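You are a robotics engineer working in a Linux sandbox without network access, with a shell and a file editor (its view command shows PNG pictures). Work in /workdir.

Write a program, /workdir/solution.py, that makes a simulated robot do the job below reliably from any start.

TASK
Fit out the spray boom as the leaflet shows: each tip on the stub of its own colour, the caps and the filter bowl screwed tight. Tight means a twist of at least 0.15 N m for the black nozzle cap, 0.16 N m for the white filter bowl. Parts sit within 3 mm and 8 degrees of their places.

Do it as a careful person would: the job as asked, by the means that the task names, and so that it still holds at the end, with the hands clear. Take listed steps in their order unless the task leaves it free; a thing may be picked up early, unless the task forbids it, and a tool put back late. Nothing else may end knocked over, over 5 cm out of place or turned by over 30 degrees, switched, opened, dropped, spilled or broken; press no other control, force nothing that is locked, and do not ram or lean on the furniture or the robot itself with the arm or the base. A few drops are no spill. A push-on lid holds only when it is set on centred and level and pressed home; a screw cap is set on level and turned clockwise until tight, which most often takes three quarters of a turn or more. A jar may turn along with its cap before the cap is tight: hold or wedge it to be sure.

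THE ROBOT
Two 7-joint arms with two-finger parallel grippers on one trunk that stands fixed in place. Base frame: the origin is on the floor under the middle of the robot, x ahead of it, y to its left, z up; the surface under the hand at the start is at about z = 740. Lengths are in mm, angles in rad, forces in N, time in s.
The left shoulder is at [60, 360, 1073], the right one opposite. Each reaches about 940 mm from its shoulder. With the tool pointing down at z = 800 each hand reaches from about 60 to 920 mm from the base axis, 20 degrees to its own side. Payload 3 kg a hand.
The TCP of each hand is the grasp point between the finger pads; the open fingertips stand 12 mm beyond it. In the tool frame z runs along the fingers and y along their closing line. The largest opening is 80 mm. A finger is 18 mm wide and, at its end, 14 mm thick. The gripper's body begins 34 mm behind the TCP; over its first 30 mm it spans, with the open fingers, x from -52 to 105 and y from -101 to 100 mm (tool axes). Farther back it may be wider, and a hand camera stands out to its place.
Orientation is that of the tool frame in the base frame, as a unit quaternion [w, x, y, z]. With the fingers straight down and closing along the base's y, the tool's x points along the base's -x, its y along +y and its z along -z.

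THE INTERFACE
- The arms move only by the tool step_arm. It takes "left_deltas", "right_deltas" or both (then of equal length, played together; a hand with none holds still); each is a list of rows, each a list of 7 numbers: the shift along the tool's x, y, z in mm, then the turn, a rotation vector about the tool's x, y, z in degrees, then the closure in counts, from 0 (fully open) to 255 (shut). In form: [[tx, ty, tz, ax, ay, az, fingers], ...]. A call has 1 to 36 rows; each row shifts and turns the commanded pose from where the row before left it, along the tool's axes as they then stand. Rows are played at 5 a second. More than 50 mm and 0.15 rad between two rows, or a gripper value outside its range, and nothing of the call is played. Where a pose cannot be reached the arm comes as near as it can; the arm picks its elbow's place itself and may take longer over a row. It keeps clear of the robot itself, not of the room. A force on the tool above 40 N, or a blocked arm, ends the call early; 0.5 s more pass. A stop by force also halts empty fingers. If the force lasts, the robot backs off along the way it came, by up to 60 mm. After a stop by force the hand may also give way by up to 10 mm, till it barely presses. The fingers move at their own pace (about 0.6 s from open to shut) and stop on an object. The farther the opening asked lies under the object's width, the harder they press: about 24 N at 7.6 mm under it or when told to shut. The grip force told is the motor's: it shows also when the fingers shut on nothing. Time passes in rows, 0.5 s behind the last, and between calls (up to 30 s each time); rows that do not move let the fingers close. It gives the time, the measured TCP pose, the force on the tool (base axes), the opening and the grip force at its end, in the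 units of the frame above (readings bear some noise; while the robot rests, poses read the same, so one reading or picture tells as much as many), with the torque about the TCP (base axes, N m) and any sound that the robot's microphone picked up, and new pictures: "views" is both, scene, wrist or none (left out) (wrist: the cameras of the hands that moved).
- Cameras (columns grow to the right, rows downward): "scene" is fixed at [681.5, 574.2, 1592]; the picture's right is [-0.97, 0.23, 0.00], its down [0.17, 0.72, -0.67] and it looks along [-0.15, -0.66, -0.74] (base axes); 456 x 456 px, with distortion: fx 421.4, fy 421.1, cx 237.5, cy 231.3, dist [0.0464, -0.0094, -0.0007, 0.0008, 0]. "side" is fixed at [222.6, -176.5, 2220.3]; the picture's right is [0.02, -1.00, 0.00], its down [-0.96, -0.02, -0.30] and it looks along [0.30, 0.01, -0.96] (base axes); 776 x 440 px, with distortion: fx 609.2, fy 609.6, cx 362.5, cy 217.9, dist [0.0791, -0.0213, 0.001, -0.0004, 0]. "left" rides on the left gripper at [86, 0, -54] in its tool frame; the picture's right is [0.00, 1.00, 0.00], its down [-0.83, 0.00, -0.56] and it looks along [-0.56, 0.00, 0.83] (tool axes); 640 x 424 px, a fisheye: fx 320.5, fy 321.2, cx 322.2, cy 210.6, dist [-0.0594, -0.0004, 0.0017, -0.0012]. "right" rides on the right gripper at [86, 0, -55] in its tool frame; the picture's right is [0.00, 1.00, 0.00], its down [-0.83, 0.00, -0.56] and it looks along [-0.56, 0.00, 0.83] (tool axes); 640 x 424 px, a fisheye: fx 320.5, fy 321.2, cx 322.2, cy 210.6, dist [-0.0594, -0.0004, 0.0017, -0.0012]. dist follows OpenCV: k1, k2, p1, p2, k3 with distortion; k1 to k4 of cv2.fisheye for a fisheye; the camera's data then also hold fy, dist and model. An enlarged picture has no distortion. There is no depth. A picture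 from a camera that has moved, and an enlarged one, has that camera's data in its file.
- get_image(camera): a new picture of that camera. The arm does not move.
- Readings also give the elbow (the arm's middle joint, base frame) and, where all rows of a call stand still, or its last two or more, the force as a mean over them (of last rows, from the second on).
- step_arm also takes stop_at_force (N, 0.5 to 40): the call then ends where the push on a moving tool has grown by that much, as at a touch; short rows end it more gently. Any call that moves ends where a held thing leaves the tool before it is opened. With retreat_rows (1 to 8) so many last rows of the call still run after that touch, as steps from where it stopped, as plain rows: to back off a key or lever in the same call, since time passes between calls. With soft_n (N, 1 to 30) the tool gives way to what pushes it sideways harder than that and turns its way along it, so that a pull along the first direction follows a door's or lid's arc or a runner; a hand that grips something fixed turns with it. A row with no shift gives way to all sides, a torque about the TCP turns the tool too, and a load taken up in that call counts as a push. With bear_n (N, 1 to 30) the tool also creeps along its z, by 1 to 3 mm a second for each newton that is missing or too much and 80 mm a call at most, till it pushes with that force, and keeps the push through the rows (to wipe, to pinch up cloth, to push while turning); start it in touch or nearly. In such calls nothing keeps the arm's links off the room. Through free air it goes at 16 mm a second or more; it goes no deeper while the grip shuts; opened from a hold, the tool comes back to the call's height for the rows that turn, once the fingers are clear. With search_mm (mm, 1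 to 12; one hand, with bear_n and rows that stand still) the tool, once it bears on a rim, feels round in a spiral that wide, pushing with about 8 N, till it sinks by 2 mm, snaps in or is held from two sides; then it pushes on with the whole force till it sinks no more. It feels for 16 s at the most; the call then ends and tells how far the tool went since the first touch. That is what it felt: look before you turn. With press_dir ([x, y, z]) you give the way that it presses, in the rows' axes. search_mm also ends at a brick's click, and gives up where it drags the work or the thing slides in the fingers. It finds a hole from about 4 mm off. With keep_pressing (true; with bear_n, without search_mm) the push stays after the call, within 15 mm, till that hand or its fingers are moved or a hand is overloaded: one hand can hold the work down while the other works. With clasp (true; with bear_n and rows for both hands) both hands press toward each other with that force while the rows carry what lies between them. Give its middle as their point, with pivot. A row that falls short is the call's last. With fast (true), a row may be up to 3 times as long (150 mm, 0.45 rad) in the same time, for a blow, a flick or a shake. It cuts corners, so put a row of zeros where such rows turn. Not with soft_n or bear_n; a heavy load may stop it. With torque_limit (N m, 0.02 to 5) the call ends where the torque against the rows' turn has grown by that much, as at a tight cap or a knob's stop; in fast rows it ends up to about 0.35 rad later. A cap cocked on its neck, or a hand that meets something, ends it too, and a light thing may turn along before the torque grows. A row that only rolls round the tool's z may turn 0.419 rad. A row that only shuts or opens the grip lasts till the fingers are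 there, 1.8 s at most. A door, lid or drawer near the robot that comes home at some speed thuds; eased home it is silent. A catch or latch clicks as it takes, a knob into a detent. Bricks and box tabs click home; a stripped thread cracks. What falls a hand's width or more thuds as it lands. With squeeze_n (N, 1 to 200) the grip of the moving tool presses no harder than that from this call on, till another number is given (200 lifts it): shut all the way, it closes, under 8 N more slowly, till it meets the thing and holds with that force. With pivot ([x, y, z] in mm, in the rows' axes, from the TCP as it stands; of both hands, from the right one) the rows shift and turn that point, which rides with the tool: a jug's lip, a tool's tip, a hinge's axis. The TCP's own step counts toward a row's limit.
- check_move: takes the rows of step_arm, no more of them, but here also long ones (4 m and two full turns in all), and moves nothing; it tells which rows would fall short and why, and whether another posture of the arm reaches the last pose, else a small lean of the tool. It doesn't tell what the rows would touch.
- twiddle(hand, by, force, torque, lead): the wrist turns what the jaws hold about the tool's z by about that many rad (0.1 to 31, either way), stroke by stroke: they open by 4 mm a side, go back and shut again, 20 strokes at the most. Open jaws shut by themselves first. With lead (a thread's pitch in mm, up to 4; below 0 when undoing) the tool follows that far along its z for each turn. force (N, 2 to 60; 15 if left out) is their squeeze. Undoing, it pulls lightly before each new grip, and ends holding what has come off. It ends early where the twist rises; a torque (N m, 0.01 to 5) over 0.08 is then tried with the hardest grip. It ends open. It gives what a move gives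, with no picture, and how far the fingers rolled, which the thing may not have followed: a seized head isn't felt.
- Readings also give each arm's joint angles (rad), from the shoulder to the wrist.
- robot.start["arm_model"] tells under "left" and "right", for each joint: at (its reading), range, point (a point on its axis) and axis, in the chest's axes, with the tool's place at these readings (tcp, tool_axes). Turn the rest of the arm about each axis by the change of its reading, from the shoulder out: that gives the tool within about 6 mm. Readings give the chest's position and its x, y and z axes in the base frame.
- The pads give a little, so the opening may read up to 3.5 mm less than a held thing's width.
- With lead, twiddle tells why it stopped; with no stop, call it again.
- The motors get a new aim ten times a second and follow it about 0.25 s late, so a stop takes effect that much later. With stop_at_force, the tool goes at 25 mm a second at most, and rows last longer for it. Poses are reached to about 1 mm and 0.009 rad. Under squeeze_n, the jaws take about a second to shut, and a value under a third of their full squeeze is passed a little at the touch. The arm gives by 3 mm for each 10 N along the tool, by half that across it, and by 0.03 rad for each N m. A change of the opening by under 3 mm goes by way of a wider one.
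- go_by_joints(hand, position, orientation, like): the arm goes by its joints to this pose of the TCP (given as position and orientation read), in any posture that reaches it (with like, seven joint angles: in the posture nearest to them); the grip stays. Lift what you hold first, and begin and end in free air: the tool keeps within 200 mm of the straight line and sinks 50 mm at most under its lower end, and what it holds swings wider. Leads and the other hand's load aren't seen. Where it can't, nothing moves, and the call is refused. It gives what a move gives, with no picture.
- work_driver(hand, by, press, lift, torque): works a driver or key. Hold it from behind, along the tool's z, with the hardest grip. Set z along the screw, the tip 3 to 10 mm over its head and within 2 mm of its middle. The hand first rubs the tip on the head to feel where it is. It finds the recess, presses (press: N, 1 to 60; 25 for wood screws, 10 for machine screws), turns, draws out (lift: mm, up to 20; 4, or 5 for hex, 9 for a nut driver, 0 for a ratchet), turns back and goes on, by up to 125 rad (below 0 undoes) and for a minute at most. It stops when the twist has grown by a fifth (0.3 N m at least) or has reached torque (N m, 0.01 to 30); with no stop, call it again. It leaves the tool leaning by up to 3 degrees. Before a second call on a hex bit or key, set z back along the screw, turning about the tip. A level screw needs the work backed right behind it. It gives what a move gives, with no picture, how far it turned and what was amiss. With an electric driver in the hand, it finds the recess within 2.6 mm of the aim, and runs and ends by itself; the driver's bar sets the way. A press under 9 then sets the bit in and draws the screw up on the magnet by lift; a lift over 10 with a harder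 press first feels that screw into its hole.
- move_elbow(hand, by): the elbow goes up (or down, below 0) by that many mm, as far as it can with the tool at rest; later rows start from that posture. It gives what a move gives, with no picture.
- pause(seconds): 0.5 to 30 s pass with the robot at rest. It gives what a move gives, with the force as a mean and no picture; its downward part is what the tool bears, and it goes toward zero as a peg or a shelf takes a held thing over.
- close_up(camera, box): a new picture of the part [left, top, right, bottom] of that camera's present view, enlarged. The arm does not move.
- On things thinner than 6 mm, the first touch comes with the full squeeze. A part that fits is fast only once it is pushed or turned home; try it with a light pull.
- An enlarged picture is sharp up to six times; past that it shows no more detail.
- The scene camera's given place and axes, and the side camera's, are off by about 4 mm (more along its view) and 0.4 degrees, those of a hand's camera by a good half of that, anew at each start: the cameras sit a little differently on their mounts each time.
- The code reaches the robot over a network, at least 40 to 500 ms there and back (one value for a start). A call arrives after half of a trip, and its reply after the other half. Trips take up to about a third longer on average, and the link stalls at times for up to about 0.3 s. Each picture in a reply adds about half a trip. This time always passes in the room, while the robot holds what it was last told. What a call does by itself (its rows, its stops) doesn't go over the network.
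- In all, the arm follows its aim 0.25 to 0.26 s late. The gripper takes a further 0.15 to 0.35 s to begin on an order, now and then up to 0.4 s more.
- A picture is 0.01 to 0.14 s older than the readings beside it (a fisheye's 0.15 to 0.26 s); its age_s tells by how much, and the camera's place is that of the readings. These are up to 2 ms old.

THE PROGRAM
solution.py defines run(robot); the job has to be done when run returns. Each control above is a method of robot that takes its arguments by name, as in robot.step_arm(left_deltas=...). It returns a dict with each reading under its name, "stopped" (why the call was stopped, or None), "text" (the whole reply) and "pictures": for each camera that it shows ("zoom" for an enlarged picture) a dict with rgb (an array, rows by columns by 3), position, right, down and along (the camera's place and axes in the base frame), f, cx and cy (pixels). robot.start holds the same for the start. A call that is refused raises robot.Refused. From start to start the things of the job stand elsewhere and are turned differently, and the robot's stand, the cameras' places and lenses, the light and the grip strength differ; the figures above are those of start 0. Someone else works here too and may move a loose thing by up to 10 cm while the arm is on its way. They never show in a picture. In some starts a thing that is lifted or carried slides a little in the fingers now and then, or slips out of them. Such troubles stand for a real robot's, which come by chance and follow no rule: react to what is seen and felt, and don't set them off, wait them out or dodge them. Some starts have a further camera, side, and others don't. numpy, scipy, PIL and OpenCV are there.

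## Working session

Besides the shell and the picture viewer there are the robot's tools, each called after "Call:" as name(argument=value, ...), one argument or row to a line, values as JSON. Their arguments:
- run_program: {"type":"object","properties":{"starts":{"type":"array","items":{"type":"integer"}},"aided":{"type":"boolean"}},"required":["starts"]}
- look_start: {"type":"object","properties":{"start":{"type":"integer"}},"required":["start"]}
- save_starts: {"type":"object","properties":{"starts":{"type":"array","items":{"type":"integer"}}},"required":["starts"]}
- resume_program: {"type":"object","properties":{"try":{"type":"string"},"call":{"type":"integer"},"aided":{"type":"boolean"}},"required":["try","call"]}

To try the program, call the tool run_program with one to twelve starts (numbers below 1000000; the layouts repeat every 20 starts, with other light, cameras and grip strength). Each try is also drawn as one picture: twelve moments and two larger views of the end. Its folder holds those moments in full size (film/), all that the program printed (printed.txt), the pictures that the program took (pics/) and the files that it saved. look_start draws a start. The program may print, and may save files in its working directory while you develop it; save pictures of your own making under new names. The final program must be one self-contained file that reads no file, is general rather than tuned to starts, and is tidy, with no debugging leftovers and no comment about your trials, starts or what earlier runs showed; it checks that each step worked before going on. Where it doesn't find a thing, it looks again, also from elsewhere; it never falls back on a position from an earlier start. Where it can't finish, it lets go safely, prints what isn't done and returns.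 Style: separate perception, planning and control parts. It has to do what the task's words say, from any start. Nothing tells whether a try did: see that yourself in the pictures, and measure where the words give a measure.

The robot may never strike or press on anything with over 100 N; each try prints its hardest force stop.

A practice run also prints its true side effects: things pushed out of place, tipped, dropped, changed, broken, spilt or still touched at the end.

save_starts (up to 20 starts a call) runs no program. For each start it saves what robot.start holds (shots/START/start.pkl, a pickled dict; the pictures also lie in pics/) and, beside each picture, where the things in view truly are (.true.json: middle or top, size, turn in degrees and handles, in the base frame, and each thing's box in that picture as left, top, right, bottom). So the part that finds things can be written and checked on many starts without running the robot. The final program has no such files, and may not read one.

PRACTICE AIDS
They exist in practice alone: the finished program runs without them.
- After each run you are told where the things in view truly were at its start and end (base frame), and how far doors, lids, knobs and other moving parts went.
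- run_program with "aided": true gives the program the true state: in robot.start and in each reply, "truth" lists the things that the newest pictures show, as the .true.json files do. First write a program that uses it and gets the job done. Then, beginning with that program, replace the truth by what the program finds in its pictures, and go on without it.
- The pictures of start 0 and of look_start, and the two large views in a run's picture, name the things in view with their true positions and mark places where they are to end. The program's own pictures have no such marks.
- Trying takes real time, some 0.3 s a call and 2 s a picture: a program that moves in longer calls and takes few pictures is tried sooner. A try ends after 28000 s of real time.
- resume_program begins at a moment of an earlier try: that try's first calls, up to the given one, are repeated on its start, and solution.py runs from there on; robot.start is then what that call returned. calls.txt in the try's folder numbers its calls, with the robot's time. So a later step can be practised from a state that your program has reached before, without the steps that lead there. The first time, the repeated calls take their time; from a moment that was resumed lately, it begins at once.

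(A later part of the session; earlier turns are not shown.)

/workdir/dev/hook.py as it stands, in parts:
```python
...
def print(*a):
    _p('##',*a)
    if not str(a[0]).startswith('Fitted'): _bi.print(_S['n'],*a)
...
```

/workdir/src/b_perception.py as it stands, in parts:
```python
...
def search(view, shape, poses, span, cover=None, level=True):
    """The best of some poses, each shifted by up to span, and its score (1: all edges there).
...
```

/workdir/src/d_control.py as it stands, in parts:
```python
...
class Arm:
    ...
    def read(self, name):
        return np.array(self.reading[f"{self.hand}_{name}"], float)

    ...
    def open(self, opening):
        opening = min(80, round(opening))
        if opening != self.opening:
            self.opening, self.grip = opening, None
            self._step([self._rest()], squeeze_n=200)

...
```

Call:
run_program(
  starts=[0,1],
  aided=true,
)

```text
start 0: the program ran to its end; ended at 1457 s after 634 calls; force stops 0; side effects: none; picture: runs/019_start0/film.png
truly, at the start (base frame, mm): white nozzle strainer middle [556.0, 291.0, 753.0], turned -171.0 degrees; brass swirl core middle [674.0, 263.0, 766.0], turned -79.0 degrees; green nozzle tip middle [604.0, -283.0, 748.0], turned 124.0 degrees; white nozzle strainer middle [554.0, 104.0, 753.0], turned 9.0 degrees; brass swirl core middle [683.0, 218.0, 766.0], turned -79.0 degrees; yellow nozzle tip middle [588.0, -36.0, 748.0], turned 121.0 degrees; white nozzle strainer middle [484.0, 53.0, 753.0], turned -52.0 degrees; brass swirl core middle [692.0, 173.0, 766.0], turned -79.0 degrees; red nozzle tip middle [617.0, -617.0, 748.0], turned -71.0 degrees; white nozzle strainer middle [577.0, 144.0, 753.0], turned -161.0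 degrees; brass swirl core middle [700.0, 128.0, 766.0], turned -79.0 degrees; blue nozzle tip middle [707.0, -299.0, 748.0], turned -74.0 degrees; orange filter screen middle [588.0, 36.0, 762.0], turned -105.0 degrees; black nozzle cap middle [727.0, -201.0, 751.0], turned 145.0 degrees; black nozzle cap middle [476.0, -402.0, 751.0], turned -101.0 degrees; black nozzle cap middle [866.0, -247.0, 751.0], turned -99.0 degrees
truly, at the end (base frame, mm): white nozzle strainer middle [650.0, 55.0, 797.0], turned 168.0 degrees; brass swirl core middle [650.0, 55.0, 816.0], turned -112.0 degrees; green nozzle tip middle [649.0, 55.0, 824.0], turned 122.0 degrees; white nozzle strainer middle [650.0, -31.0, 797.0], turned 8.0 degrees; brass swirl core middle [650.0, -32.0, 816.0], turned -78.0 degrees; yellow nozzle tip middle [650.0, -32.0, 824.0], turned 136.0 degrees; white nozzle strainer middle [650.0, -188.0, 797.0], turned -51.0 degrees; brass swirl core middle [650.0, -188.0, 816.0], turned -80.0 degrees; red nozzle tip middle [650.0, -188.0, 824.0], turned -72.0 degrees; white nozzle strainer middle [650.0, -275.0, 797.0], turned -169.0 degrees; brass swirl core middle [650.0, -275.0, 816.0], turned -84.0 degrees; blue nozzle tip middle [650.0, -275.0, 824.0], turned -75.0 degrees; orange filter screen middle [649.0, -110.0, 814.0], turned -59.0 degrees; black nozzle cap middle [650.0, -32.0, 817.0], turned 161.0 degrees; black nozzle cap middle [650.0, -275.0, 817.0], turned -119.0 degrees; black nozzle cap middle [650.0, 55.0, 817.0], turned -108.0 degrees
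122 The strainer is not where it was
634 The boom is fitted out
end 634 calls 124 pics 1457 s 1595 real

start 1: the program ran to its end; ended at 1405 s after 609 calls; force stops 0; side effects: none; picture: runs/019_start1/film.png
truly, at the start (base frame, mm): white nozzle strainer middle [706.0, 213.0, 753.0], turned 171.0 degrees; brass swirl core middle [588.0, 356.0, 766.0], turned -103.0 degrees; green nozzle tip middle [549.0, -156.0, 748.0], turned 171.0 degrees; white nozzle strainer middle [424.0, 272.0, 753.0], turned 136.0 degrees; brass swirl core middle [578.0, 311.0, 766.0], turned -103.0 degrees; yellow nozzle tip middle [648.0, -494.0, 748.0], turned 6.0 degrees; white nozzle strainer middle [734.0, -140.0, 753.0], turned -20.0 degrees; brass swirl core middle [568.0, 266.0, 766.0], turned -103.0 degrees; red nozzle tip middle [493.0, -316.0, 748.0], turned 148.0 degrees; white nozzle strainer middle [744.0, 243.0, 753.0], turned 29.0 degrees; brass swirl core middle [558.0, 222.0, 766.0], turned -103.0 degrees; blue nozzle tip middle [772.0, -257.0, 748.0], turned -133.0 degrees; orange filter screen middle [650.0, -25.0, 762.0], turned -123.0 degrees; black nozzle cap middle [688.0, -138.0, 751.0], turned 18.0 degrees; black nozzle cap middle [782.0, -369.0, 751.0], turned -26.0 degrees; black nozzle cap middle [665.0, -341.0, 751.0], turned -40.0 degrees
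truly, at the end (base frame, mm): white nozzle strainer middle [600.0, 105.0, 797.0], turned 170.0 degrees; brass swirl core middle [600.0, 105.0, 816.0], turned -114.0 degrees; green nozzle tip middle [600.0, 105.0, 824.0], turned -174.0 degrees; white nozzle strainer middle [600.0, -137.0, 797.0], turned 123.0 degrees; brass swirl core middle [600.0, 18.0, 816.0], turned -117.0 degrees; yellow nozzle tip middle [600.0, 18.0, 824.0], turned 21.0 degrees; white nozzle strainer middle [600.0, -225.0, 797.0], turned -11.0 degrees; brass swirl core middle [600.0, -138.0, 816.0], turned -101.0 degrees; red nozzle tip middle [600.0, -138.0, 824.0], turned 148.0 degrees; white nozzle strainer middle [600.0, 18.0, 797.0], turned 19.0 degrees; brass swirl core middle [600.0, -225.0, 816.0], turned -117.0 degrees; blue nozzle tip middle [601.0, -225.0, 824.0], turned -132.0 degrees; orange filter screen middle [600.0, -60.0, 814.0], turned 161.0 degrees; black nozzle cap middle [600.0, 18.0, 817.0], turned 2.0 degrees; black nozzle cap middle [600.0, 105.0, 817.0], turned -25.0 degrees; black nozzle cap middle [600.0, -225.0, 817.0], turned -57.0 degrees
609 The boom is fitted out
end 609 calls 119 pics 1405 s 1564 real
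```

View /workdir/runs/019_start0/film.png

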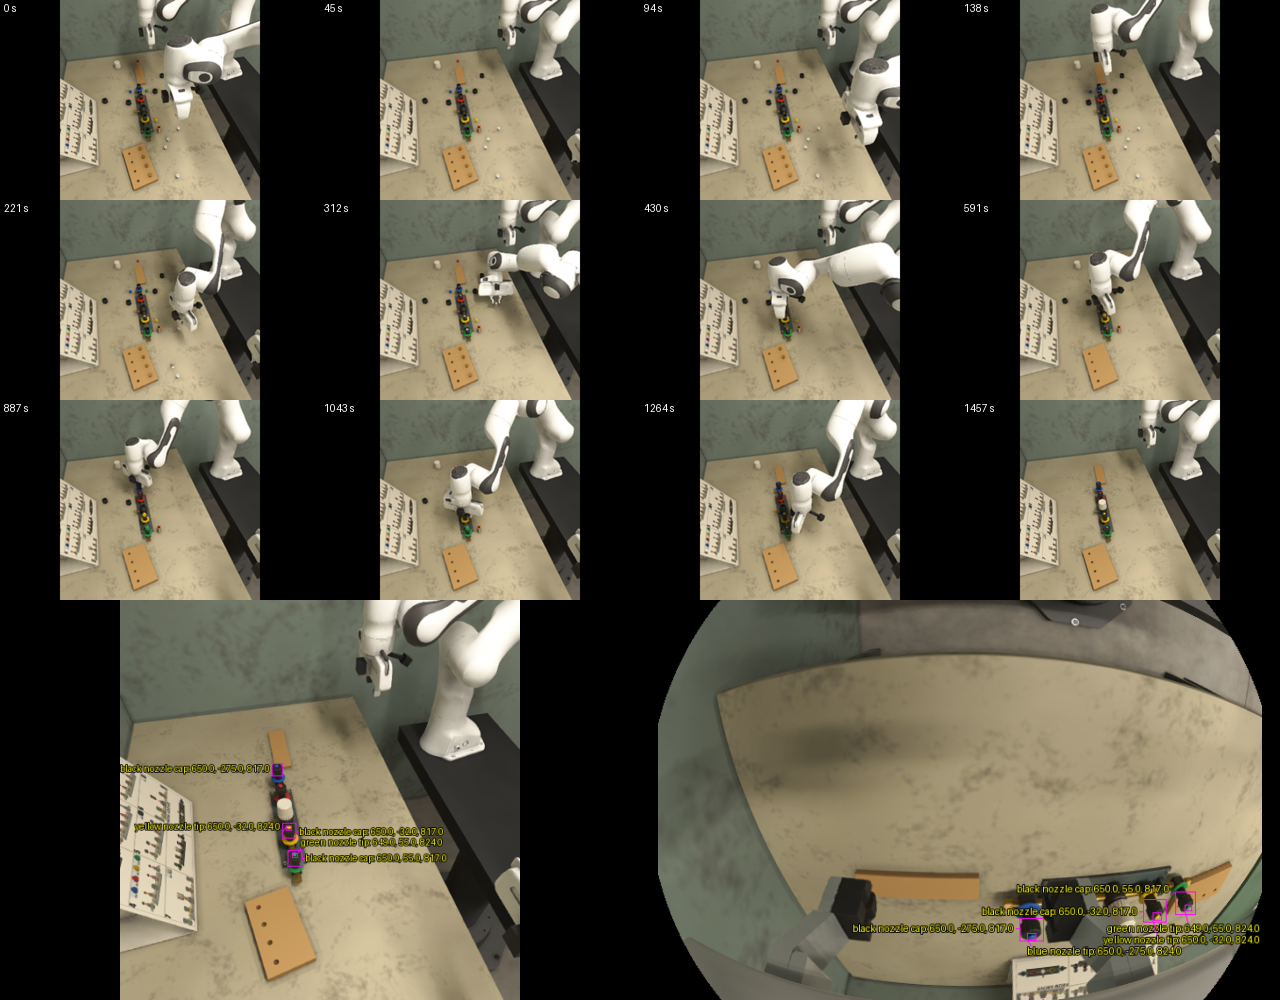

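```bash
cd /workdir; ls runs/019_start0; cut -c1-220 runs/019_start0/log.txt
```

```text
bench.pkl
calls.txt
film
film.png
log.txt
pics
printed.txt
solution.py
[  64 p 24     79s   120r] calib rms 0.86 {'left': ([0.95, 3.0, 0.92], [-2.1, -3.3, -1.6]), 'right': ([1.51, -0.33, 1.95], [-1.9, -3.8, 0.5])} [[649.83, 55.46, 816.02], [649.87, -31.49, 816.1], [649.97, -109.61, 801.96],
[ 119 p 42    147s   238r] survey wall -626.0 leaf (array([907.55, -49.31, 744.  ]), array([1.  , 0.05, 0.  ]), np.float64(214.99421433524623)) boards [[715.0, 200.0, 11.0, 58.0, 98.0, 0.0, 760.0], [624.0, -456.0, 0.0, 2
[ 119 p 42    147s   238r]      green tip [ 604.3 -283.1  748.6] 0 0.78
[ 119 p 42    147s   238r]      yellow tip [588.4 -36.2 748.6] 0 0.82
[ 119 p 42    147s   238r]      red tip [ 616.6 -616.7  748.6] 0 0.80
[ 119 p 42    147s   238r]      blue tip [ 706.6 -298.6  748.6] 0 0.82
[ 119 p 42    147s   238r]      screen [588.   35.1 762. ] 0 0.83
[ 119 p 42    147s   238r]      bowl [ 768.7 -575.4  765. ] 0 0.75
[ 119 p 42    147s   238r]      strainer [483.5  52.7 753. ] 0 0.91
[ 119 p 42    147s   238r]      strainer [555.2 291.3 753. ] 0 0.82
[ 119 p 42    147s   238r]      strainer [553.  104.3 753. ] 0 0.77
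[ 119 p 42    147s   238r]      strainer [577.  144.4 753. ] 0 0.73
[ 119 p 42    147s   238r]      core [682.4 217.9 766. ] 0 0.76
[ 119 p 42    147s   238r]      core [690.9 173.4 766. ] 0 0.72
[ 119 p 42    147s   238r]      core [674.  263.4 766. ] 0 0.71
[ 119 p 42    147s   238r]      core [699.7 128.  766. ] 0 0.70
[ 119 p 42    147s   238r]      cap [ 552.  -262.9  751. ] 0 0.84
[ 119 p 42    147s   238r]      cap [ 865.3 -247.7  751. ] 0 0.81
[ 119 p 42    147s   238r]      cap [ 727.6 -202.3  751. ] 0 0.80
[ 119 p 42    147s   238r]      cap [ 476.4 -401.8  751. ] 0 0.78
[ 122 p 43    180s   262r] ## The strainer is not where it was
[ 125 p 44    184s   269r]   looked around [577.04 144.43 753.  ] known 18
[ 125 p 44    184s   269r] sight False right strainer [577.04 144.43 753.  ] lean 0 dir 0 score 0.73  known 18
[ 129 p 46    189s   280r] sight True right strainer [553.98 104.23 753.  ] lean 0 dir 0 score 0.74 ERR [-0.02  0.23  0.  ] tilt 0 known 18
[ 130 p 46    189s   281r]   plan right direct pick [554.  104.2 769.9] yaw 15 tilt 0 op 28 place [649.9 -31.5 830.3] yaw 15 tilt 0
[ 139 p 46    205s   293r]   picked op 13.4 grip [ 0.02 -0.   30.2 ] pitch -0.0 elbow [ 289.8 -196.5 1237.2]
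[ 141 p 47    208s   299r]   held score 0.66 shift [-0.16  0.18 -0.14] turn 0.0 ERR [ 0.75  0.68 -0.04] tilt 0
[ 143 p 47    212s   304r]   let go at [649.63 -31.13 800.56] lean 0.1 F [ 0.6 -0.7 -0.7] op 13.4
[ 148 p 48    217s   310r]   fitted strainer yellow rise -32.7 score 0.83 ERR [-0.13  0.51 -0.62] tilt 0
[ 148 p 48    217s   310r] ## Fitted: strainer on the yellow socket
[ 152 p 50    220s   319r] sight True right strainer [484.34  52.53 753.  ] lean 0 dir 0 score 0.71 ERR [ 0.34 -0.47  0.  ] tilt 0 known 17
[ 153 p 50    220s   321r]   plan right direct pick [484.3  52.5 769.9] yaw 15 tilt 0 op 28 place [ 650.  -187.8  830.3] yaw 15 tilt 0
[ 162 p 50    236s   332r]   picked op 13.1 grip [ 0.49  0.   30.2 ] pitch -0.2 elbow [ 260.8 -220.3 1288.6]
[ 164 p 51    239s   339r]   held score 0.62 shift [0.12 0.3  0.24] turn 0.0 ERR [-0.49  0.13  0.73] tilt 0
[ 166 p 51    244s   343r]   let go at [ 649.43 -187.53  801.03] lean 0.2 F [ 0.6 -0.5 -0.1] op 13.1
[ 171 p 52    248s   350r]   fitted strainer red rise -32.8 score 0.81 ERR [ 0.03  0.15 -0.76] tilt 1
[ 171 p 52    248s   350r] ## Fitted: strainer on the red socket
[ 176 p 54    256s   363r] sight True left strainer [555.73 291.19 753.  ] lean 0 dir 0 score 0.73 ERR [-0.27  0.19  0.  ] tilt 0 known 16
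[ 177 p 54    256s   365r]   plan left direct pick [555.7 291.2 769.9] yaw 0 tilt 0 op 28 place [649.8  55.5 830.2] yaw -15 tilt 0
[ 184 p 54    270s   374r]   picked op 13.4 grip [ 0.17 -0.   30.3 ] pitch -0.0 elbow [ 255.7  319.8 1331.6]
[ 186 p 55    273s   380r]   held score 0.61 shift [ 0.22 -0.13  0.29] turn 0.0 ERR [-0.08 -0.39 -0.01] tilt 1
[ 193 p 55    283s   392r]   let go at [649.49  55.67 799.99] lean 0.2 F [-0.4 -0.8  0.1] op 13.4
[ 198 p 56    287s   398r]   fitted strainer green rise -32.1 score 0.88 ERR [-0.17  0.46 -0.12] tilt 1
[ 198 p 56    287s   398r] ## Fitted: strainer on the green socket
[ 202 p 58    292s   409r] sight True left strainer [567.12 237.58 746.45] lean 83 dir 96 score 0.72 ERR [0.12 0.58 0.45] tilt 83 known 17
[ 203 p 58    292s   411r]   plan left RELAY pick [565.8 250.1 757.2] yaw -84 tilt -29 op 28 place [ 458.4 -104.8  766.8] yaw -100 tilt 54
[ 209 p 58    307s   421r]   picked op 12.6 grip [-15.68   0.    23.73] pitch -54.0 elbow [ 286.   444.5 1294.5]
[ 211 p 59    312s   430r]   held score 0.86 shift [-0.06  0.48  0.03] turn 0.0 ERR [-0.03  0.9   0.  ] tilt 0
[ 213 p 59    317s   435r]   let go at [459.87 -95.62 740.4 ] lean 0.3 F [-0.7  1.   2.5] op 12.6
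[ 220 p 61    329s   451r] sight True right strainer [460.26 -96.17 753.  ] lean 0 dir 0 score 0.73 ERR [ 0.26 -0.17  0.  ] tilt 0 known 17
[ 221 p 61    329s   452r]   plan right direct pick [460.3 -96.2 769.9] yaw 15 tilt 0 op 28 place [ 650.2 -274.7  830. ] yaw 15 tilt 0
[ 227 p 61    342s   461r]   picked op 13.5 grip [-0.24  0.   29.9 ] pitch -0.0 elbow [ 245.2 -296.3 1334.3]
[ 229 p 62    345s   467r]   held score 0.67 shift [-0.12  0.21 -0.09] turn 0.0 ERR [ 0.66  0.43 -0.09] tilt 1
[ 233 p 62    351s   475r]   let go at [ 650.35 -274.23  800.61] lean 0.4 F [ 0.2  0.5 -1.3] op 13.5
[ 238 p 63    356s   481r]   fitted strainer blue rise -32.2 score 0.93 ERR [ 0.2   0.32 -0.39] tilt 1
[ 238 p 63    356s   481r] ## Fitted: strainer on the blue socket
[ 243 p 65    365s   499r] sight True left core [673.58 263.58 766.  ] lean 0 dir 0 score 0.73 ERR [-0.42  0.58  0.  ] tilt 0 known 18
[ 244 p 65    365s   503r]   plan left direct pick [673.6 263.6 776.4] yaw 0 tilt 0 op 27 place [649.8  55.5 830.2] yaw -15 tilt 0
[ 253 p 65    383s   513r]   picked op 13.6 grip [ 0.22 -0.   16.4 ] pitch -0.0 elbow [ 314.9  355.2 1280.2]
[ 255 p 66    386s   520r]   held score 0.73 shift [ 0.38 -0.14  0.52] turn 0.0 ERR [-0.17  0.33  0.42] tilt 0
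[ 257 p 66    389s   523r]   let go at [650.12  55.29 814.72] lean 0.3 F [-1.3 -0.5  0. ] op 13.6
[ 262 p 67    394s   529r]   fitted core green rise -6.4 score 0.71 ERR [-0.17  0.46 -0.36] tilt 1
[ 262 p 67    394s   529r] ## Fitted: core on the green socket
[ 266 p 69    398s   542r] sight True left core [683.03 218.01 766.  ] lean 0 dir 0 score 0.73 ERR [0.03 0.01 0.  ] tilt 0 known 18
[ 267 p 69    398s   544r]   plan left direct pick [683.  218.  776.4] yaw -15 tilt 0 op 27 place [649.9 -31.5 830.3] yaw -15 tilt 0
[ 273 p 69    412s   552r]   picked op 12.8 grip [ 0.14  0.   16.2 ] pitch -0.0 elbow [ 325.6  347.1 1265.2]
[ 275 p 70    416s   558r]   held score 0.71 shift [-0.06  0.18 -0.14] turn 0.0 ERR [-0.    0.48 -0.24] tilt 0
[ 282 p 70    424s   567r]   let go at [649.56 -31.42 813.86] lean 0.3 F [0.2 0.1 0.1] op 12.8
[ 287 p 71    429s   573r]   fitted core yellow rise -6.2 score 0.75 ERR [-0.13  0.51 -0.08] tilt 0
[ 287 p 71    429s   573r] ## Fitted: core on the yellow socket
[ 291 p 73    433s   586r] sight True left core [691.57 172.83 766.  ] lean 0 dir 0 score 0.72 ERR [-0.43 -0.17  0.  ] tilt 0 known 18
[ 292 p 73    433s   589r]   plan left direct pick [690.9 173.2 778.2] yaw -30 tilt -14 op 27 place [ 649.3 -187.4  832.1] yaw -30 tilt -14
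[ 299 p 73    449s   598r]   picked op 12.5 grip [ 3.    0.   18.73] pitch 14.0 elbow [ 324.4  351.  1264.5]
[ 301 p 74    453s   604r]   held score 0.74 shift [ 0.02  0.15 -0.12] turn 0.0 ERR [ 0.15 -0.78 -0.22] tilt 0
[ 303 p 74    456s   607r]   let go at [ 650.3  -188.01  812.38] lean 0.2 F [-0.3 -0.1 -0.5] op 12.5
[ 309 p 75    467s   618r]   fitted core red rise -5.9 score 0.74 ERR [0.03 0.15 0.14] tilt 1
[ 309 p 75    467s   618r] ## Fitted: core on the red socket
[ 313 p 77    471s   625r] sight True right core [700.04 127.31 766.  ] lean 0 dir 0 score 0.76 ERR [ 0.04 -0.69  0.  ] tilt 0 known 17
[ 314 p 77    471s   626r]   plan right direct pick [699.3 126.9 778.2] yaw 30 tilt -14 op 27 place [ 649.4 -274.9  831.8] yaw 15 tilt -14
[ 322 p 77    484s   635r]   picked op 12.5 grip [ 3.81 -0.   17.39] pitch 13.8 elbow [ 339.7 -207.7 1145.3]
[ 324 p 78    487s   641r]   held score 0.73 shift [0.01 0.25 0.15] turn 0.0 ERR [-0.79 -0.05  0.15] tilt 0
[ 329 p 78    494s   647r]    stop step_arm stopped in row 3 (right hand): the force on the tool changed by as much as was asked; the commanded pose now l [[-0.4, 0.2, -0.4], [-0.7, -0.6, 0.0]]
[ 329 p 78    494s   647r]   let go at [ 650.14 -274.62  814.66] lean 0.2 F [-0.7 -0.6  0. ] op 13.0
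[ 334 p 79    499s   653r]   fitted core blue rise -6.3 score 0.77 ERR [ 0.2   0.32 -0.43] tilt 0
[ 334 p 79    499s   653r] ## Fitted: core on the blue socket
[ 338 p 81    502s   664r] sight True right blue tip [ 706.98 -298.73  748.65] lean 0 dir 0 score 0.89 ERR [-0.02  0.27  0.65] tilt 0 known 17
[ 339 p 81    502s   666r]   plan right direct pick [ 707.  -298.7  754.4] yaw 0 tilt 0 op 33 place [ 650.2 -274.7  830. ] yaw 0 tilt 0
[ 345 p 81    517s   675r]   picked op 18.1 grip [ 0.47 -0.   14.6 ] pitch -0.2 elbow [ 336.4 -398.  1245.4]
[ 347 p 82    519s   681r]   held score 0.63 shift [0.15 0.34 0.2 ] turn 0.0 ERR [ 0.02  0.46 -0.15] tilt 0
[ 349 p 82    523s   686r]   let go at [ 650.32 -274.83  816.1 ] lean 0.1 F [ 0.2 -0.3 -0.1] op 18.1
[ 354 p 83    527s   692r]   fitted blue tip blue rise 0.0 score 0.89 ERR [ 0.2   0.32 -0.5 ] tilt 0
[ 354 p 83    527s   692r] ## Fitted: blue tip on the blue socket
[ 358 p 85    532s   703r] sight True right red tip [ 617.2  -616.53  748.65] lean 0 dir 0 score 0.83 ERR [0.2  0.47 0.65] tilt 0 known 16
[ 359 p 85    532s   705r]   plan right direct pick [ 617.2 -616.5  754.4] yaw 0 tilt 0 op 33 place [ 650.  -187.8  830.3] yaw 0 tilt 0
[ 366 p 85    548s   717r]   picked op 18.5 grip [-0.18  0.   14.2 ] pitch -0.3 elbow [ 272.2 -511.1 1270.4]
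[ 368 p 86    552s   725r]   held score 0.71 shift [0.2  0.13 0.28] turn 0.0 ERR [-0.19  0.33  0.43] tilt 0
[ 370 p 86    556s   729r]   let go at [ 650.62 -187.9   816.28] lean 0.1 F [ 0.7  0.7 -0.1] op 18.5
[ 375 p 87    560s   734r]   fitted red tip red rise 0.2 score 0.87 ERR [ 0.03  0.15 -0.13] tilt 0
[ 375 p 87    560s   734r] ## Fitted: red tip on the red socket
[ 379 p 89    565s   743r] sight True right yellow tip [587.76 -35.72 748.65] lean 0 dir 0 score 0.89 ERR [-0.24  0.28  0.65] tilt 0 known 15
[ 380 p 89    565s   745r]   plan right direct pick [586.9 -35.7 756.2] yaw 0 tilt -14 op 33 place [649.1 -31.7 832.1] yaw 15 tilt -14
[ 386 p 89    577s   754r]   picked op 18.3 grip [ 3.47  0.   15.42] pitch 14.0 elbow [ 297.7 -266.9 1277.9]
[ 388 p 90    580s   759r]   held score 0.64 shift [0.02 0.04 0.07] turn 0.0 ERR [-0.45  0.01 -0.18] tilt 0
[ 390 p 90    584s   763r]    stop step_arm stopped in row 5 (right hand): the force on the tool changed by as much as was asked; the commanded pose now l [[0.9, -0.7, -0.1], [0.5, -0.6, 0.4]]
[ 390 p 90    584s   763r]   let go at [650.32 -31.33 819.67] lean 0.2 F [ 0.5 -0.6  0.4] op 18.3
[ 395 p 91    588s   769r]   fitted yellow tip yellow rise 0.3 score 0.88 ERR [-1.13 -0.49  0.03] tilt 0
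[ 395 p 91    588s   769r] ## Fitted: yellow tip on the yellow socket
[ 399 p 93    594s   784r] sight True right green tip [ 603.68 -282.76  748.65] lean 0 dir 0 score 0.82 ERR [-0.32  0.24  0.65] tilt 0 known 14
[ 400 p 93    594s   789r]   plan right direct pick [ 602.1 -283.2  757.2] yaw 15 tilt -29 op 33 place [648.2  55.  833. ] yaw 15 tilt -29
[ 408 p 93    614s   801r]   picked op 18.1 grip [ 7.07  0.   16.43] pitch 29.0 elbow [ 305.1 -323.1 1287.7]
[ 410 p 94    618s   808r]   held score 0.64 shift [ 0.07 -0.37 -0.18] turn 0.0 ERR [ 0.27 -0.39  0.47] tilt 0
[ 415 p 94    624s   817r]    stop step_arm stopped in row 5 (right hand): the force on the tool changed by as much as was asked; the commanded pose now l [[0.2, 0.7, 0.0], [-0.1, -1.2, -0.2]]
[ 415 p 94    624s   817r]   let go at [649.6   55.63 818.73] lean 0.3 F [-0.1 -1.2 -0.2] op 18.1
[ 420 p 95    630s   824r]   fitted green tip green rise -0.9 score 0.87 ERR [ 0.83  0.46 -1.24] tilt 0
[ 420 p 95    630s   824r] ## Fitted: green tip on the green socket
[ 424 p 97    635s   834r] sight True right cap [ 551.45 -262.18  751.  ] lean 0 dir 0 score 0.78  known 13
[ 425 p 97    635s   835r]   plan right direct pick [ 551.4 -262.2  759.9] yaw 15 tilt 0 op 45 place [ 650.  -187.8  829. ] yaw 15 tilt 0
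[ 431 p 97    647s   844r]   picked op 32.1 grip [ 0.24  0.   20.4 ] pitch 0.2 elbow [ 265.6 -342.4 1325.1]
[ 433 p 98    650s   850r]   held score 0.66 shift [ 0.15 -0.01  0.23] turn 0.0 
[ 435 p 98    655s   855r]    stop step_arm stopped in row 13 (right hand): the force on the tool changed by as much as was asked; the commanded pose now  [[0.5, -0.3, -0.6], [-0.6, 0.5, -0.1]]
[ 435 p 98    655s   855r]   let go at [ 650.09 -187.81  810.93] lean 0.0 F [-0.6  0.5 -0.1] op 32.1
[ 440 p 99    660s   860r]   fitted cap red rise -5.2 score 0.70 
[ 445 p 99    719s   921r]   twist right 12 0.22 (12.008, False) [ 649.8 -188.1  827.2] yaw 48 tilt 1 None
[ 450 p 99    774s   974r]    stop twiddle the twist at the wrist rose to the torque asked for [[-0.6, 1.1, -0.6], [0.5, -0.8, -0.6]]
[ 450 p 99    774s   974r]   twist right 12 0.22 (7.261, True) [ 650.  -187.9  825.9] yaw 15 tilt 0 the twist at the wrist rose to the torque asked for
[ 451 p 99    790s   991r]   twist right 1 0.28 (0.995, False) [ 649.2 -186.6  826.5] yaw -42 tilt 0 None
[ 454 p100    793s   995r]   fitted cap red rise -10.5 score 0.62 
[ 454 p100    793s   995r] ## Fitted: cap on the red socket
[ 458 p102    797s  1003r] sight True right cap [ 475.92 -401.64  751.  ] lean 0 dir 0 score 0.71 ERR [-0.08  0.36  0.  ] tilt 0 known 12
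[ 459 p102    797s  1004r]   plan right direct pick [ 475.9 -401.6  759.9] yaw 0 tilt 0 op 45 place [ 650.2 -274.7  828.7] yaw 0 tilt 0
[ 465 p102    809s  1012r]   picked op 31.4 grip [ 0.03  0.   20.1 ] pitch 0.1 elbow [ 229.3 -362.5 1352.7]
[ 467 p103    812s  1018r]   held score 0.64 shift [-0.06 -0.02 -0.07] turn 0.0 ERR [-0.35 -0.28  0.23] tilt 0
[ 474 p103    822s  1029r]    stop step_arm stopped in row 12 (right hand): the force on the tool changed by as much as was asked; the commanded pose now  [[-0.4, 0.1, 0.2], [0.2, -0.8, 0.6]]
[ 474 p103    822s  1029r]   let go at [ 650.29 -274.74  810.63] lean 0.2 F [ 0.2 -0.8  0.6] op 31.3
[ 479 p104    827s  1035r]   fitted cap blue rise -5.4 score 0.72 ERR [0.2  0.32 0.47] tilt 0
[ 484 p104    887s  1092r]   twist right 12 0.22 (12.008, False) [ 649.9 -274.9  826.8] yaw 40 tilt 0 None
[ 489 p104    934s  1139r]    stop twiddle the twist at the wrist rose to the torque asked for [[0.6, -0.3, -0.2], [0.0, -0.3, 0.4]]
[ 489 p104    934s  1139r]   twist right 12 0.22 (6.824, True) [ 649.6 -274.7  825.8] yaw 9 tilt 0 the twist at the wrist rose to the torque asked for
[ 490 p104    942s  1147r]   twist right 1 0.28 (0.995, False) [ 649.4 -274.   826.1] yaw -48 tilt 0 None
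[ 493 p105    945s  1150r]   fitted cap blue rise -9.8 score 0.67 ERR [ 0.2   0.32 -0.01] tilt 0
[ 493 p105    945s  1150r] ## Fitted: cap on the blue socket
[ 497 p107    949s  1163r] sight True right cap [ 726.89 -201.58  751.  ] lean 0 dir 0 score 0.69 ERR [-0.11 -0.58  0.  ] tilt 0 known 12
[ 498 p107    949s  1167r]   plan right direct pick [ 728.  -201.9  762.2] yaw -15 tilt 20 op 45 place [651.  -31.2 831.3] yaw 15 tilt 20
[ 505 p107    968s  1175r]   picked op 31.2 grip [-6.3   0.   21.12] pitch -20.0 elbow [ 367.6 -305.9 1174.3]
[ 507 p108    971s  1179r]   held score 0.62 shift [0.18 0.04 0.12] turn 0.0 ERR [-0.39  0.01 -0.77] tilt 0
[ 509 p108    976s  1183r]    stop step_arm stopped in row 13 (right hand): the force on the tool changed by as much as was asked; the commanded pose now  [[-0.9, 1.1, -0.6], [1.0, -1.2, 0.2]]
[ 509 p108    976s  1183r]   let go at [650.28 -31.66 810.63] lean 0.1 F [ 1.  -1.2  0.2] op 31.1
[ 514 p109    981s  1188r]   fitted cap yellow rise -5.3 score 0.70 ERR [-0.13  0.51  0.8 ] tilt 0
[ 520 p109   1042s  1230r]   twist right 12 0.22 (12.008, False) [649.9 -31.9 827.4] yaw 61 tilt 0 None
[ 525 p109   1089s  1273r]    stop twiddle the twist at the wrist rose to the torque asked for [[0.3, 0.5, -0.8], [0.0, 0.9, 0.6]]
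[ 525 p109   1089s  1273r]   twist right 12 0.22 (7.086, True) [650.7 -31.3 827.1] yaw 16 tilt -0 the twist at the wrist rose to the torque asked for
[ 526 p109   1103s  1287r]    stop twiddle the twist at the wrist rose to the torque asked for [[-0.3, 0.5, -0.5], [-0.1, 0.0, -0.2]]
[ 526 p109   1103s  1287r]   twist right 1 0.28 (0.367, True) [650.9 -31.6 827.2] yaw -10 tilt -0 the twist at the wrist rose to the torque asked for
[ 529 p110   1106s  1290r]   fitted cap yellow rise -10.1 score 0.69 ERR [-0.13  0.51 -0.04] tilt 0
[ 529 p110   1106s  1290r] ## Fitted: cap on the yellow socket
[ 533 p112   1109s  1296r] sight True right cap [ 866.75 -246.41  751.  ] lean 0 dir 0 score 0.74 ERR [0.75 0.59 0.  ] tilt 0 known 11
[ 534 p112   1109s  1297r]   plan right direct pick [ 865.6 -246.4  762.2] yaw 0 tilt -19 op 45 place [648.8  55.2 831.2] yaw 15 tilt -19
[ 544 p112   1126s  1306r]   picked op 31.4 grip [ 6.32  0.   21.41] pitch 18.9 elbow [ 378.3 -310.2 1141.9]
[ 546 p113   1129s  1312r]   held score 0.71 shift [1.94 0.19 0.39] turn 0.0 ERR [ 0.79 -0.05  0.09] tilt 1
[ 548 p113   1134s  1316r]    stop step_arm stopped in row 12 (right hand): the force on the tool changed by as much as was asked; the commanded pose now  [[0.2, -0.5, 0.3], [0.4, -0.7, -0.2]]
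[ 548 p113   1134s  1316r]   let go at [650.63  55.58 810.49] lean 0.2 F [ 0.4 -0.7 -0.2] op 31.2
[ 553 p114   1139s  1321r]   fitted cap green rise -5.6 score 0.67 ERR [-0.17  0.46  0.43] tilt 0
[ 558 p114   1200s  1364r]   twist right 12 0.22 (12.008, False) [650.   55.3 828.2] yaw 67 tilt 0 None
[ 563 p114   1246s  1406r]    stop twiddle the twist at the wrist rose to the torque asked for [[0.1, 1.0, -0.6], [0.4, 0.3, -0.1]]
[ 563 p114   1246s  1406r]   twist right 12 0.22 (7.103, True) [650.5  55.6 825.8] yaw 40 tilt -0 the twist at the wrist rose to the torque asked for
[ 564 p114   1255s  1414r]   twist right 1 0.28 (0.995, False) [650.4  55.1 825.8] yaw -18 tilt -0 None
[ 567 p115   1257s  1417r]   fitted cap green rise -8.9 score 0.73 ERR [-0.17  0.46  1.13] tilt 0
[ 567 p115   1257s  1417r] ## Fitted: cap on the green socket
[ 571 p117   1260s  1425r] sight True right screen [588.09  36.12 762.  ] lean 0 dir 0 score 0.86 ERR [0.09 0.12 0.  ] tilt 0 known 2
[ 572 p117   1260s  1426r]   plan right direct pick [587.7  36.4 782.5] yaw -30 tilt -8 op 36 place [ 649.5 -109.7  833.5] yaw 15 tilt -8
[ 578 p117   1272s  1432r]   picked op 20.7 grip [ 5.56 -0.   42.85] pitch 8.3 elbow [ 252.4 -182.8 1263.5]
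[ 580 p118   1276s  1439r]   held score 0.79 shift [0.2  0.82 0.65] turn 0.0 ERR [ 1.23  0.32 -0.05] tilt 0
[ 582 p118   1280s  1443r]    stop step_arm stopped in row 7 (right hand): the force on the tool changed by as much as was asked; the commanded pose now l [[0.0, 0.2, 0.7], [0.2, -0.1, 0.4]]
[ 582 p118   1280s  1443r]   let go at [ 650.37 -109.46  792.65] lean 0.1 F [ 0.2 -0.1  0.4] op 20.7
[ 587 p119   1285s  1448r]   fitted screen filter rise -10.4 score 0.82 ERR [ 0.97  0.39 -0.47] tilt 0
[ 587 p119   1285s  1448r] ## Fitted: screen on the filter socket
[ 591 p121   1289s  1456r] sight True right bowl [ 769.37 -574.8   765.  ] lean 0 dir 0 score 0.66  known 1
[ 592 p121   1289s  1457r]   plan right direct pick [ 769.4 -574.8  782.4] yaw 0 tilt 0 op 55 place [ 650.  -109.6  835.9] yaw 15 tilt 0
[ 603 p121   1306s  1468r]   picked op 41.6 grip [ 0.08  0.   42.  ] pitch 0.3 elbow [ 352.9 -436.6 1193. ]
[ 605 p122   1311s  1474r]   held score 0.49 shift [-0.3   0.01 -0.42] turn 0.0 
[ 612 p122   1322s  1494r]    stop step_arm stopped in row 20 (right hand): the force on the tool changed by as much as was asked; the commanded pose now  [[-0.3, -0.5, -0.4], [-0.4, -0.7, 0.7]]
[ 612 p122   1322s  1494r]   let go at [ 650.27 -109.78  794.48] lean 0.1 F [-0.4 -0.7  0.7] op 41.6
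[ 617 p123   1327s  1499r]   fitted bowl filter rise -7.6 score 0.72 
[ 622 p123   1388s  1548r]   twist right 12 0.22 (12.008, False) [ 650.1 -109.7  833. ] yaw 55 tilt 0 None
[ 629 p123   1438s  1581r]    stop twiddle the twist at the wrist rose to the torque asked for [[0.9, -0.4, 0.2], [0.1, -0.4, 0.3]]
[ 629 p123   1438s  1581r]   twist right 12 0.22 (6.37, True) [ 649.8 -110.3  832.7] yaw 54 tilt -0 the twist at the wrist rose to the torque asked for
[ 630 p123   1450s  1591r]    stop twiddle the twist at the wrist rose to the torque asked for [[-0.3, 0.3, 0.2], [0.7, -0.3, -0.5]]
[ 630 p123   1450s  1591r]   twist right 1 0.28 (0.035, True) [ 649.7 -110.5  833.2] yaw 50 tilt -0 the twist at the wrist rose to the torque asked for
[ 633 p124   1453s  1594r]   fitted bowl filter rise -12.0 score 0.82 
[ 633 p124   1453s  1594r] ## Fitted: bowl on the filter socket
[ 634 p124   1457s  1595r] ## The boom is fitted out
[ 634 p124   1457s  1595r] end
```

```bash
cd /workdir; cat > dev/summ.py <<'E'
import sys,re,glob,numpy as np
for d in sys.argv[1:]:
    try: L=open(d+'/log.txt').read().splitlines()
    except Exception as e: print(d,e); continue
    sc={'sight':[],'held':[],'fitted':[]}; er={'sight':[],'held':[],'fitted':[]}; odd=[]; tw=[]; rises={}
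    for l in L:
        b=l[l.index(']')+1:].strip() if l.startswith('[') else l; n=l[1:5].strip()
        k=b.split()[0] if b else ''
        if k in sc:
            m=re.search(r'score (-?[\d.]+)',b); sc[k].append(float(m.group(1)))
            m=re.search(r'ERR \[(.*?)\]',b)
            if m:
                e=np.array(m.group(1).split(),float); er[k].append(np.hypot(*e[:2]))
                if np.hypot(*e[:2])>1.6 or abs(e[2])>2: odd.append(n+' '+b[:130])
            if k=='fitted':
                m=re.search(r'(strainer|core|tip|cap|screen|bowl) \w+ rise (-?[\d.]+)',b); rises.setdefault(m.group(1),[]).append(float(m.group(2)))
        elif k=='##' and 'Fitted' not in b or 'RELAY' in b or k in('short','Traceback'): odd.append(n+' '+b[:150])
        elif k=='stop' and 'as much as was asked' not in b and 'torque asked' not in b: odd.append(n+' '+b[:150])
        elif k=='twist': m=re.search(r'\(([\d.]+), (\w)',b); tw.append('%.1f%s'%(float(m.group(1)),m.group(2)))
        elif k=='calib': cal=b.split()[2]
    print('==',d,L[-1][:28],'calib',cal,' '.join(f"{k} min {min(v,default=0):.2f} err {max(er[k],default=0):.1f}" for k,v in sc.items()))
    print('   tw',' '.join(t for t in tw if t!='12.0F'),'|',' '.join(f"{k[:3]} {min(v)}..{max(v)}" if k not in('cap','bowl') else f"{k} {v}".replace(' ','') for k,v in rises.items()))
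    for o in odd: print('    ',o)
E
python3 dev/summ.py runs/019_start*
```

```text
== runs/019_start0 [ 634 p124   1457s  1595r] e calib 0.86 sight min 0.66 err 1.0 held min 0.49 err 1.3 fitted min 0.62 err 1.2
   tw 7.3T 1.0F 6.8T 1.0F 7.1T 0.4T 7.1T 1.0F 6.4T 0.0T | str -32.8..-32.1 cor -6.4..-5.9 tip -0.9..0.3 cap[-5.2,-10.5,-5.4,-9.8,-5.3,-10.1,-5.6,-8.9] scr -10.4..-10.4 bowl[-7.6,-12.0]
     122 ## The strainer is not where it was
     203 plan left RELAY pick [565.8 250.1 757.2] yaw -84 tilt -29 op 28 place [ 458.4 -104.8  766.8] yaw -100 tilt 54
     634 ## The boom is fitted out
== runs/019_start1 [ 609 p119   1405s  1564r] e calib 1.12 sight min 0.60 err 0.7 held min 0.59 err 0.9 fitted min 0.62 err 0.9
   tw 7.0T 1.0F 7.1T 0.0T 7.3T 1.0F 7.3T 1.0F 6.4T 0.0T | str -32.6..-32.1 cor -5.9..-5.3 tip -0.6..0.2 cap[-5.2,-8.7,-5.5,-8.7,-5.4,-8.9,-5.3,-9.0] scr -10.4..-10.4 bowl[-7.3,-11.7]
     609 ## The boom is fitted out
```

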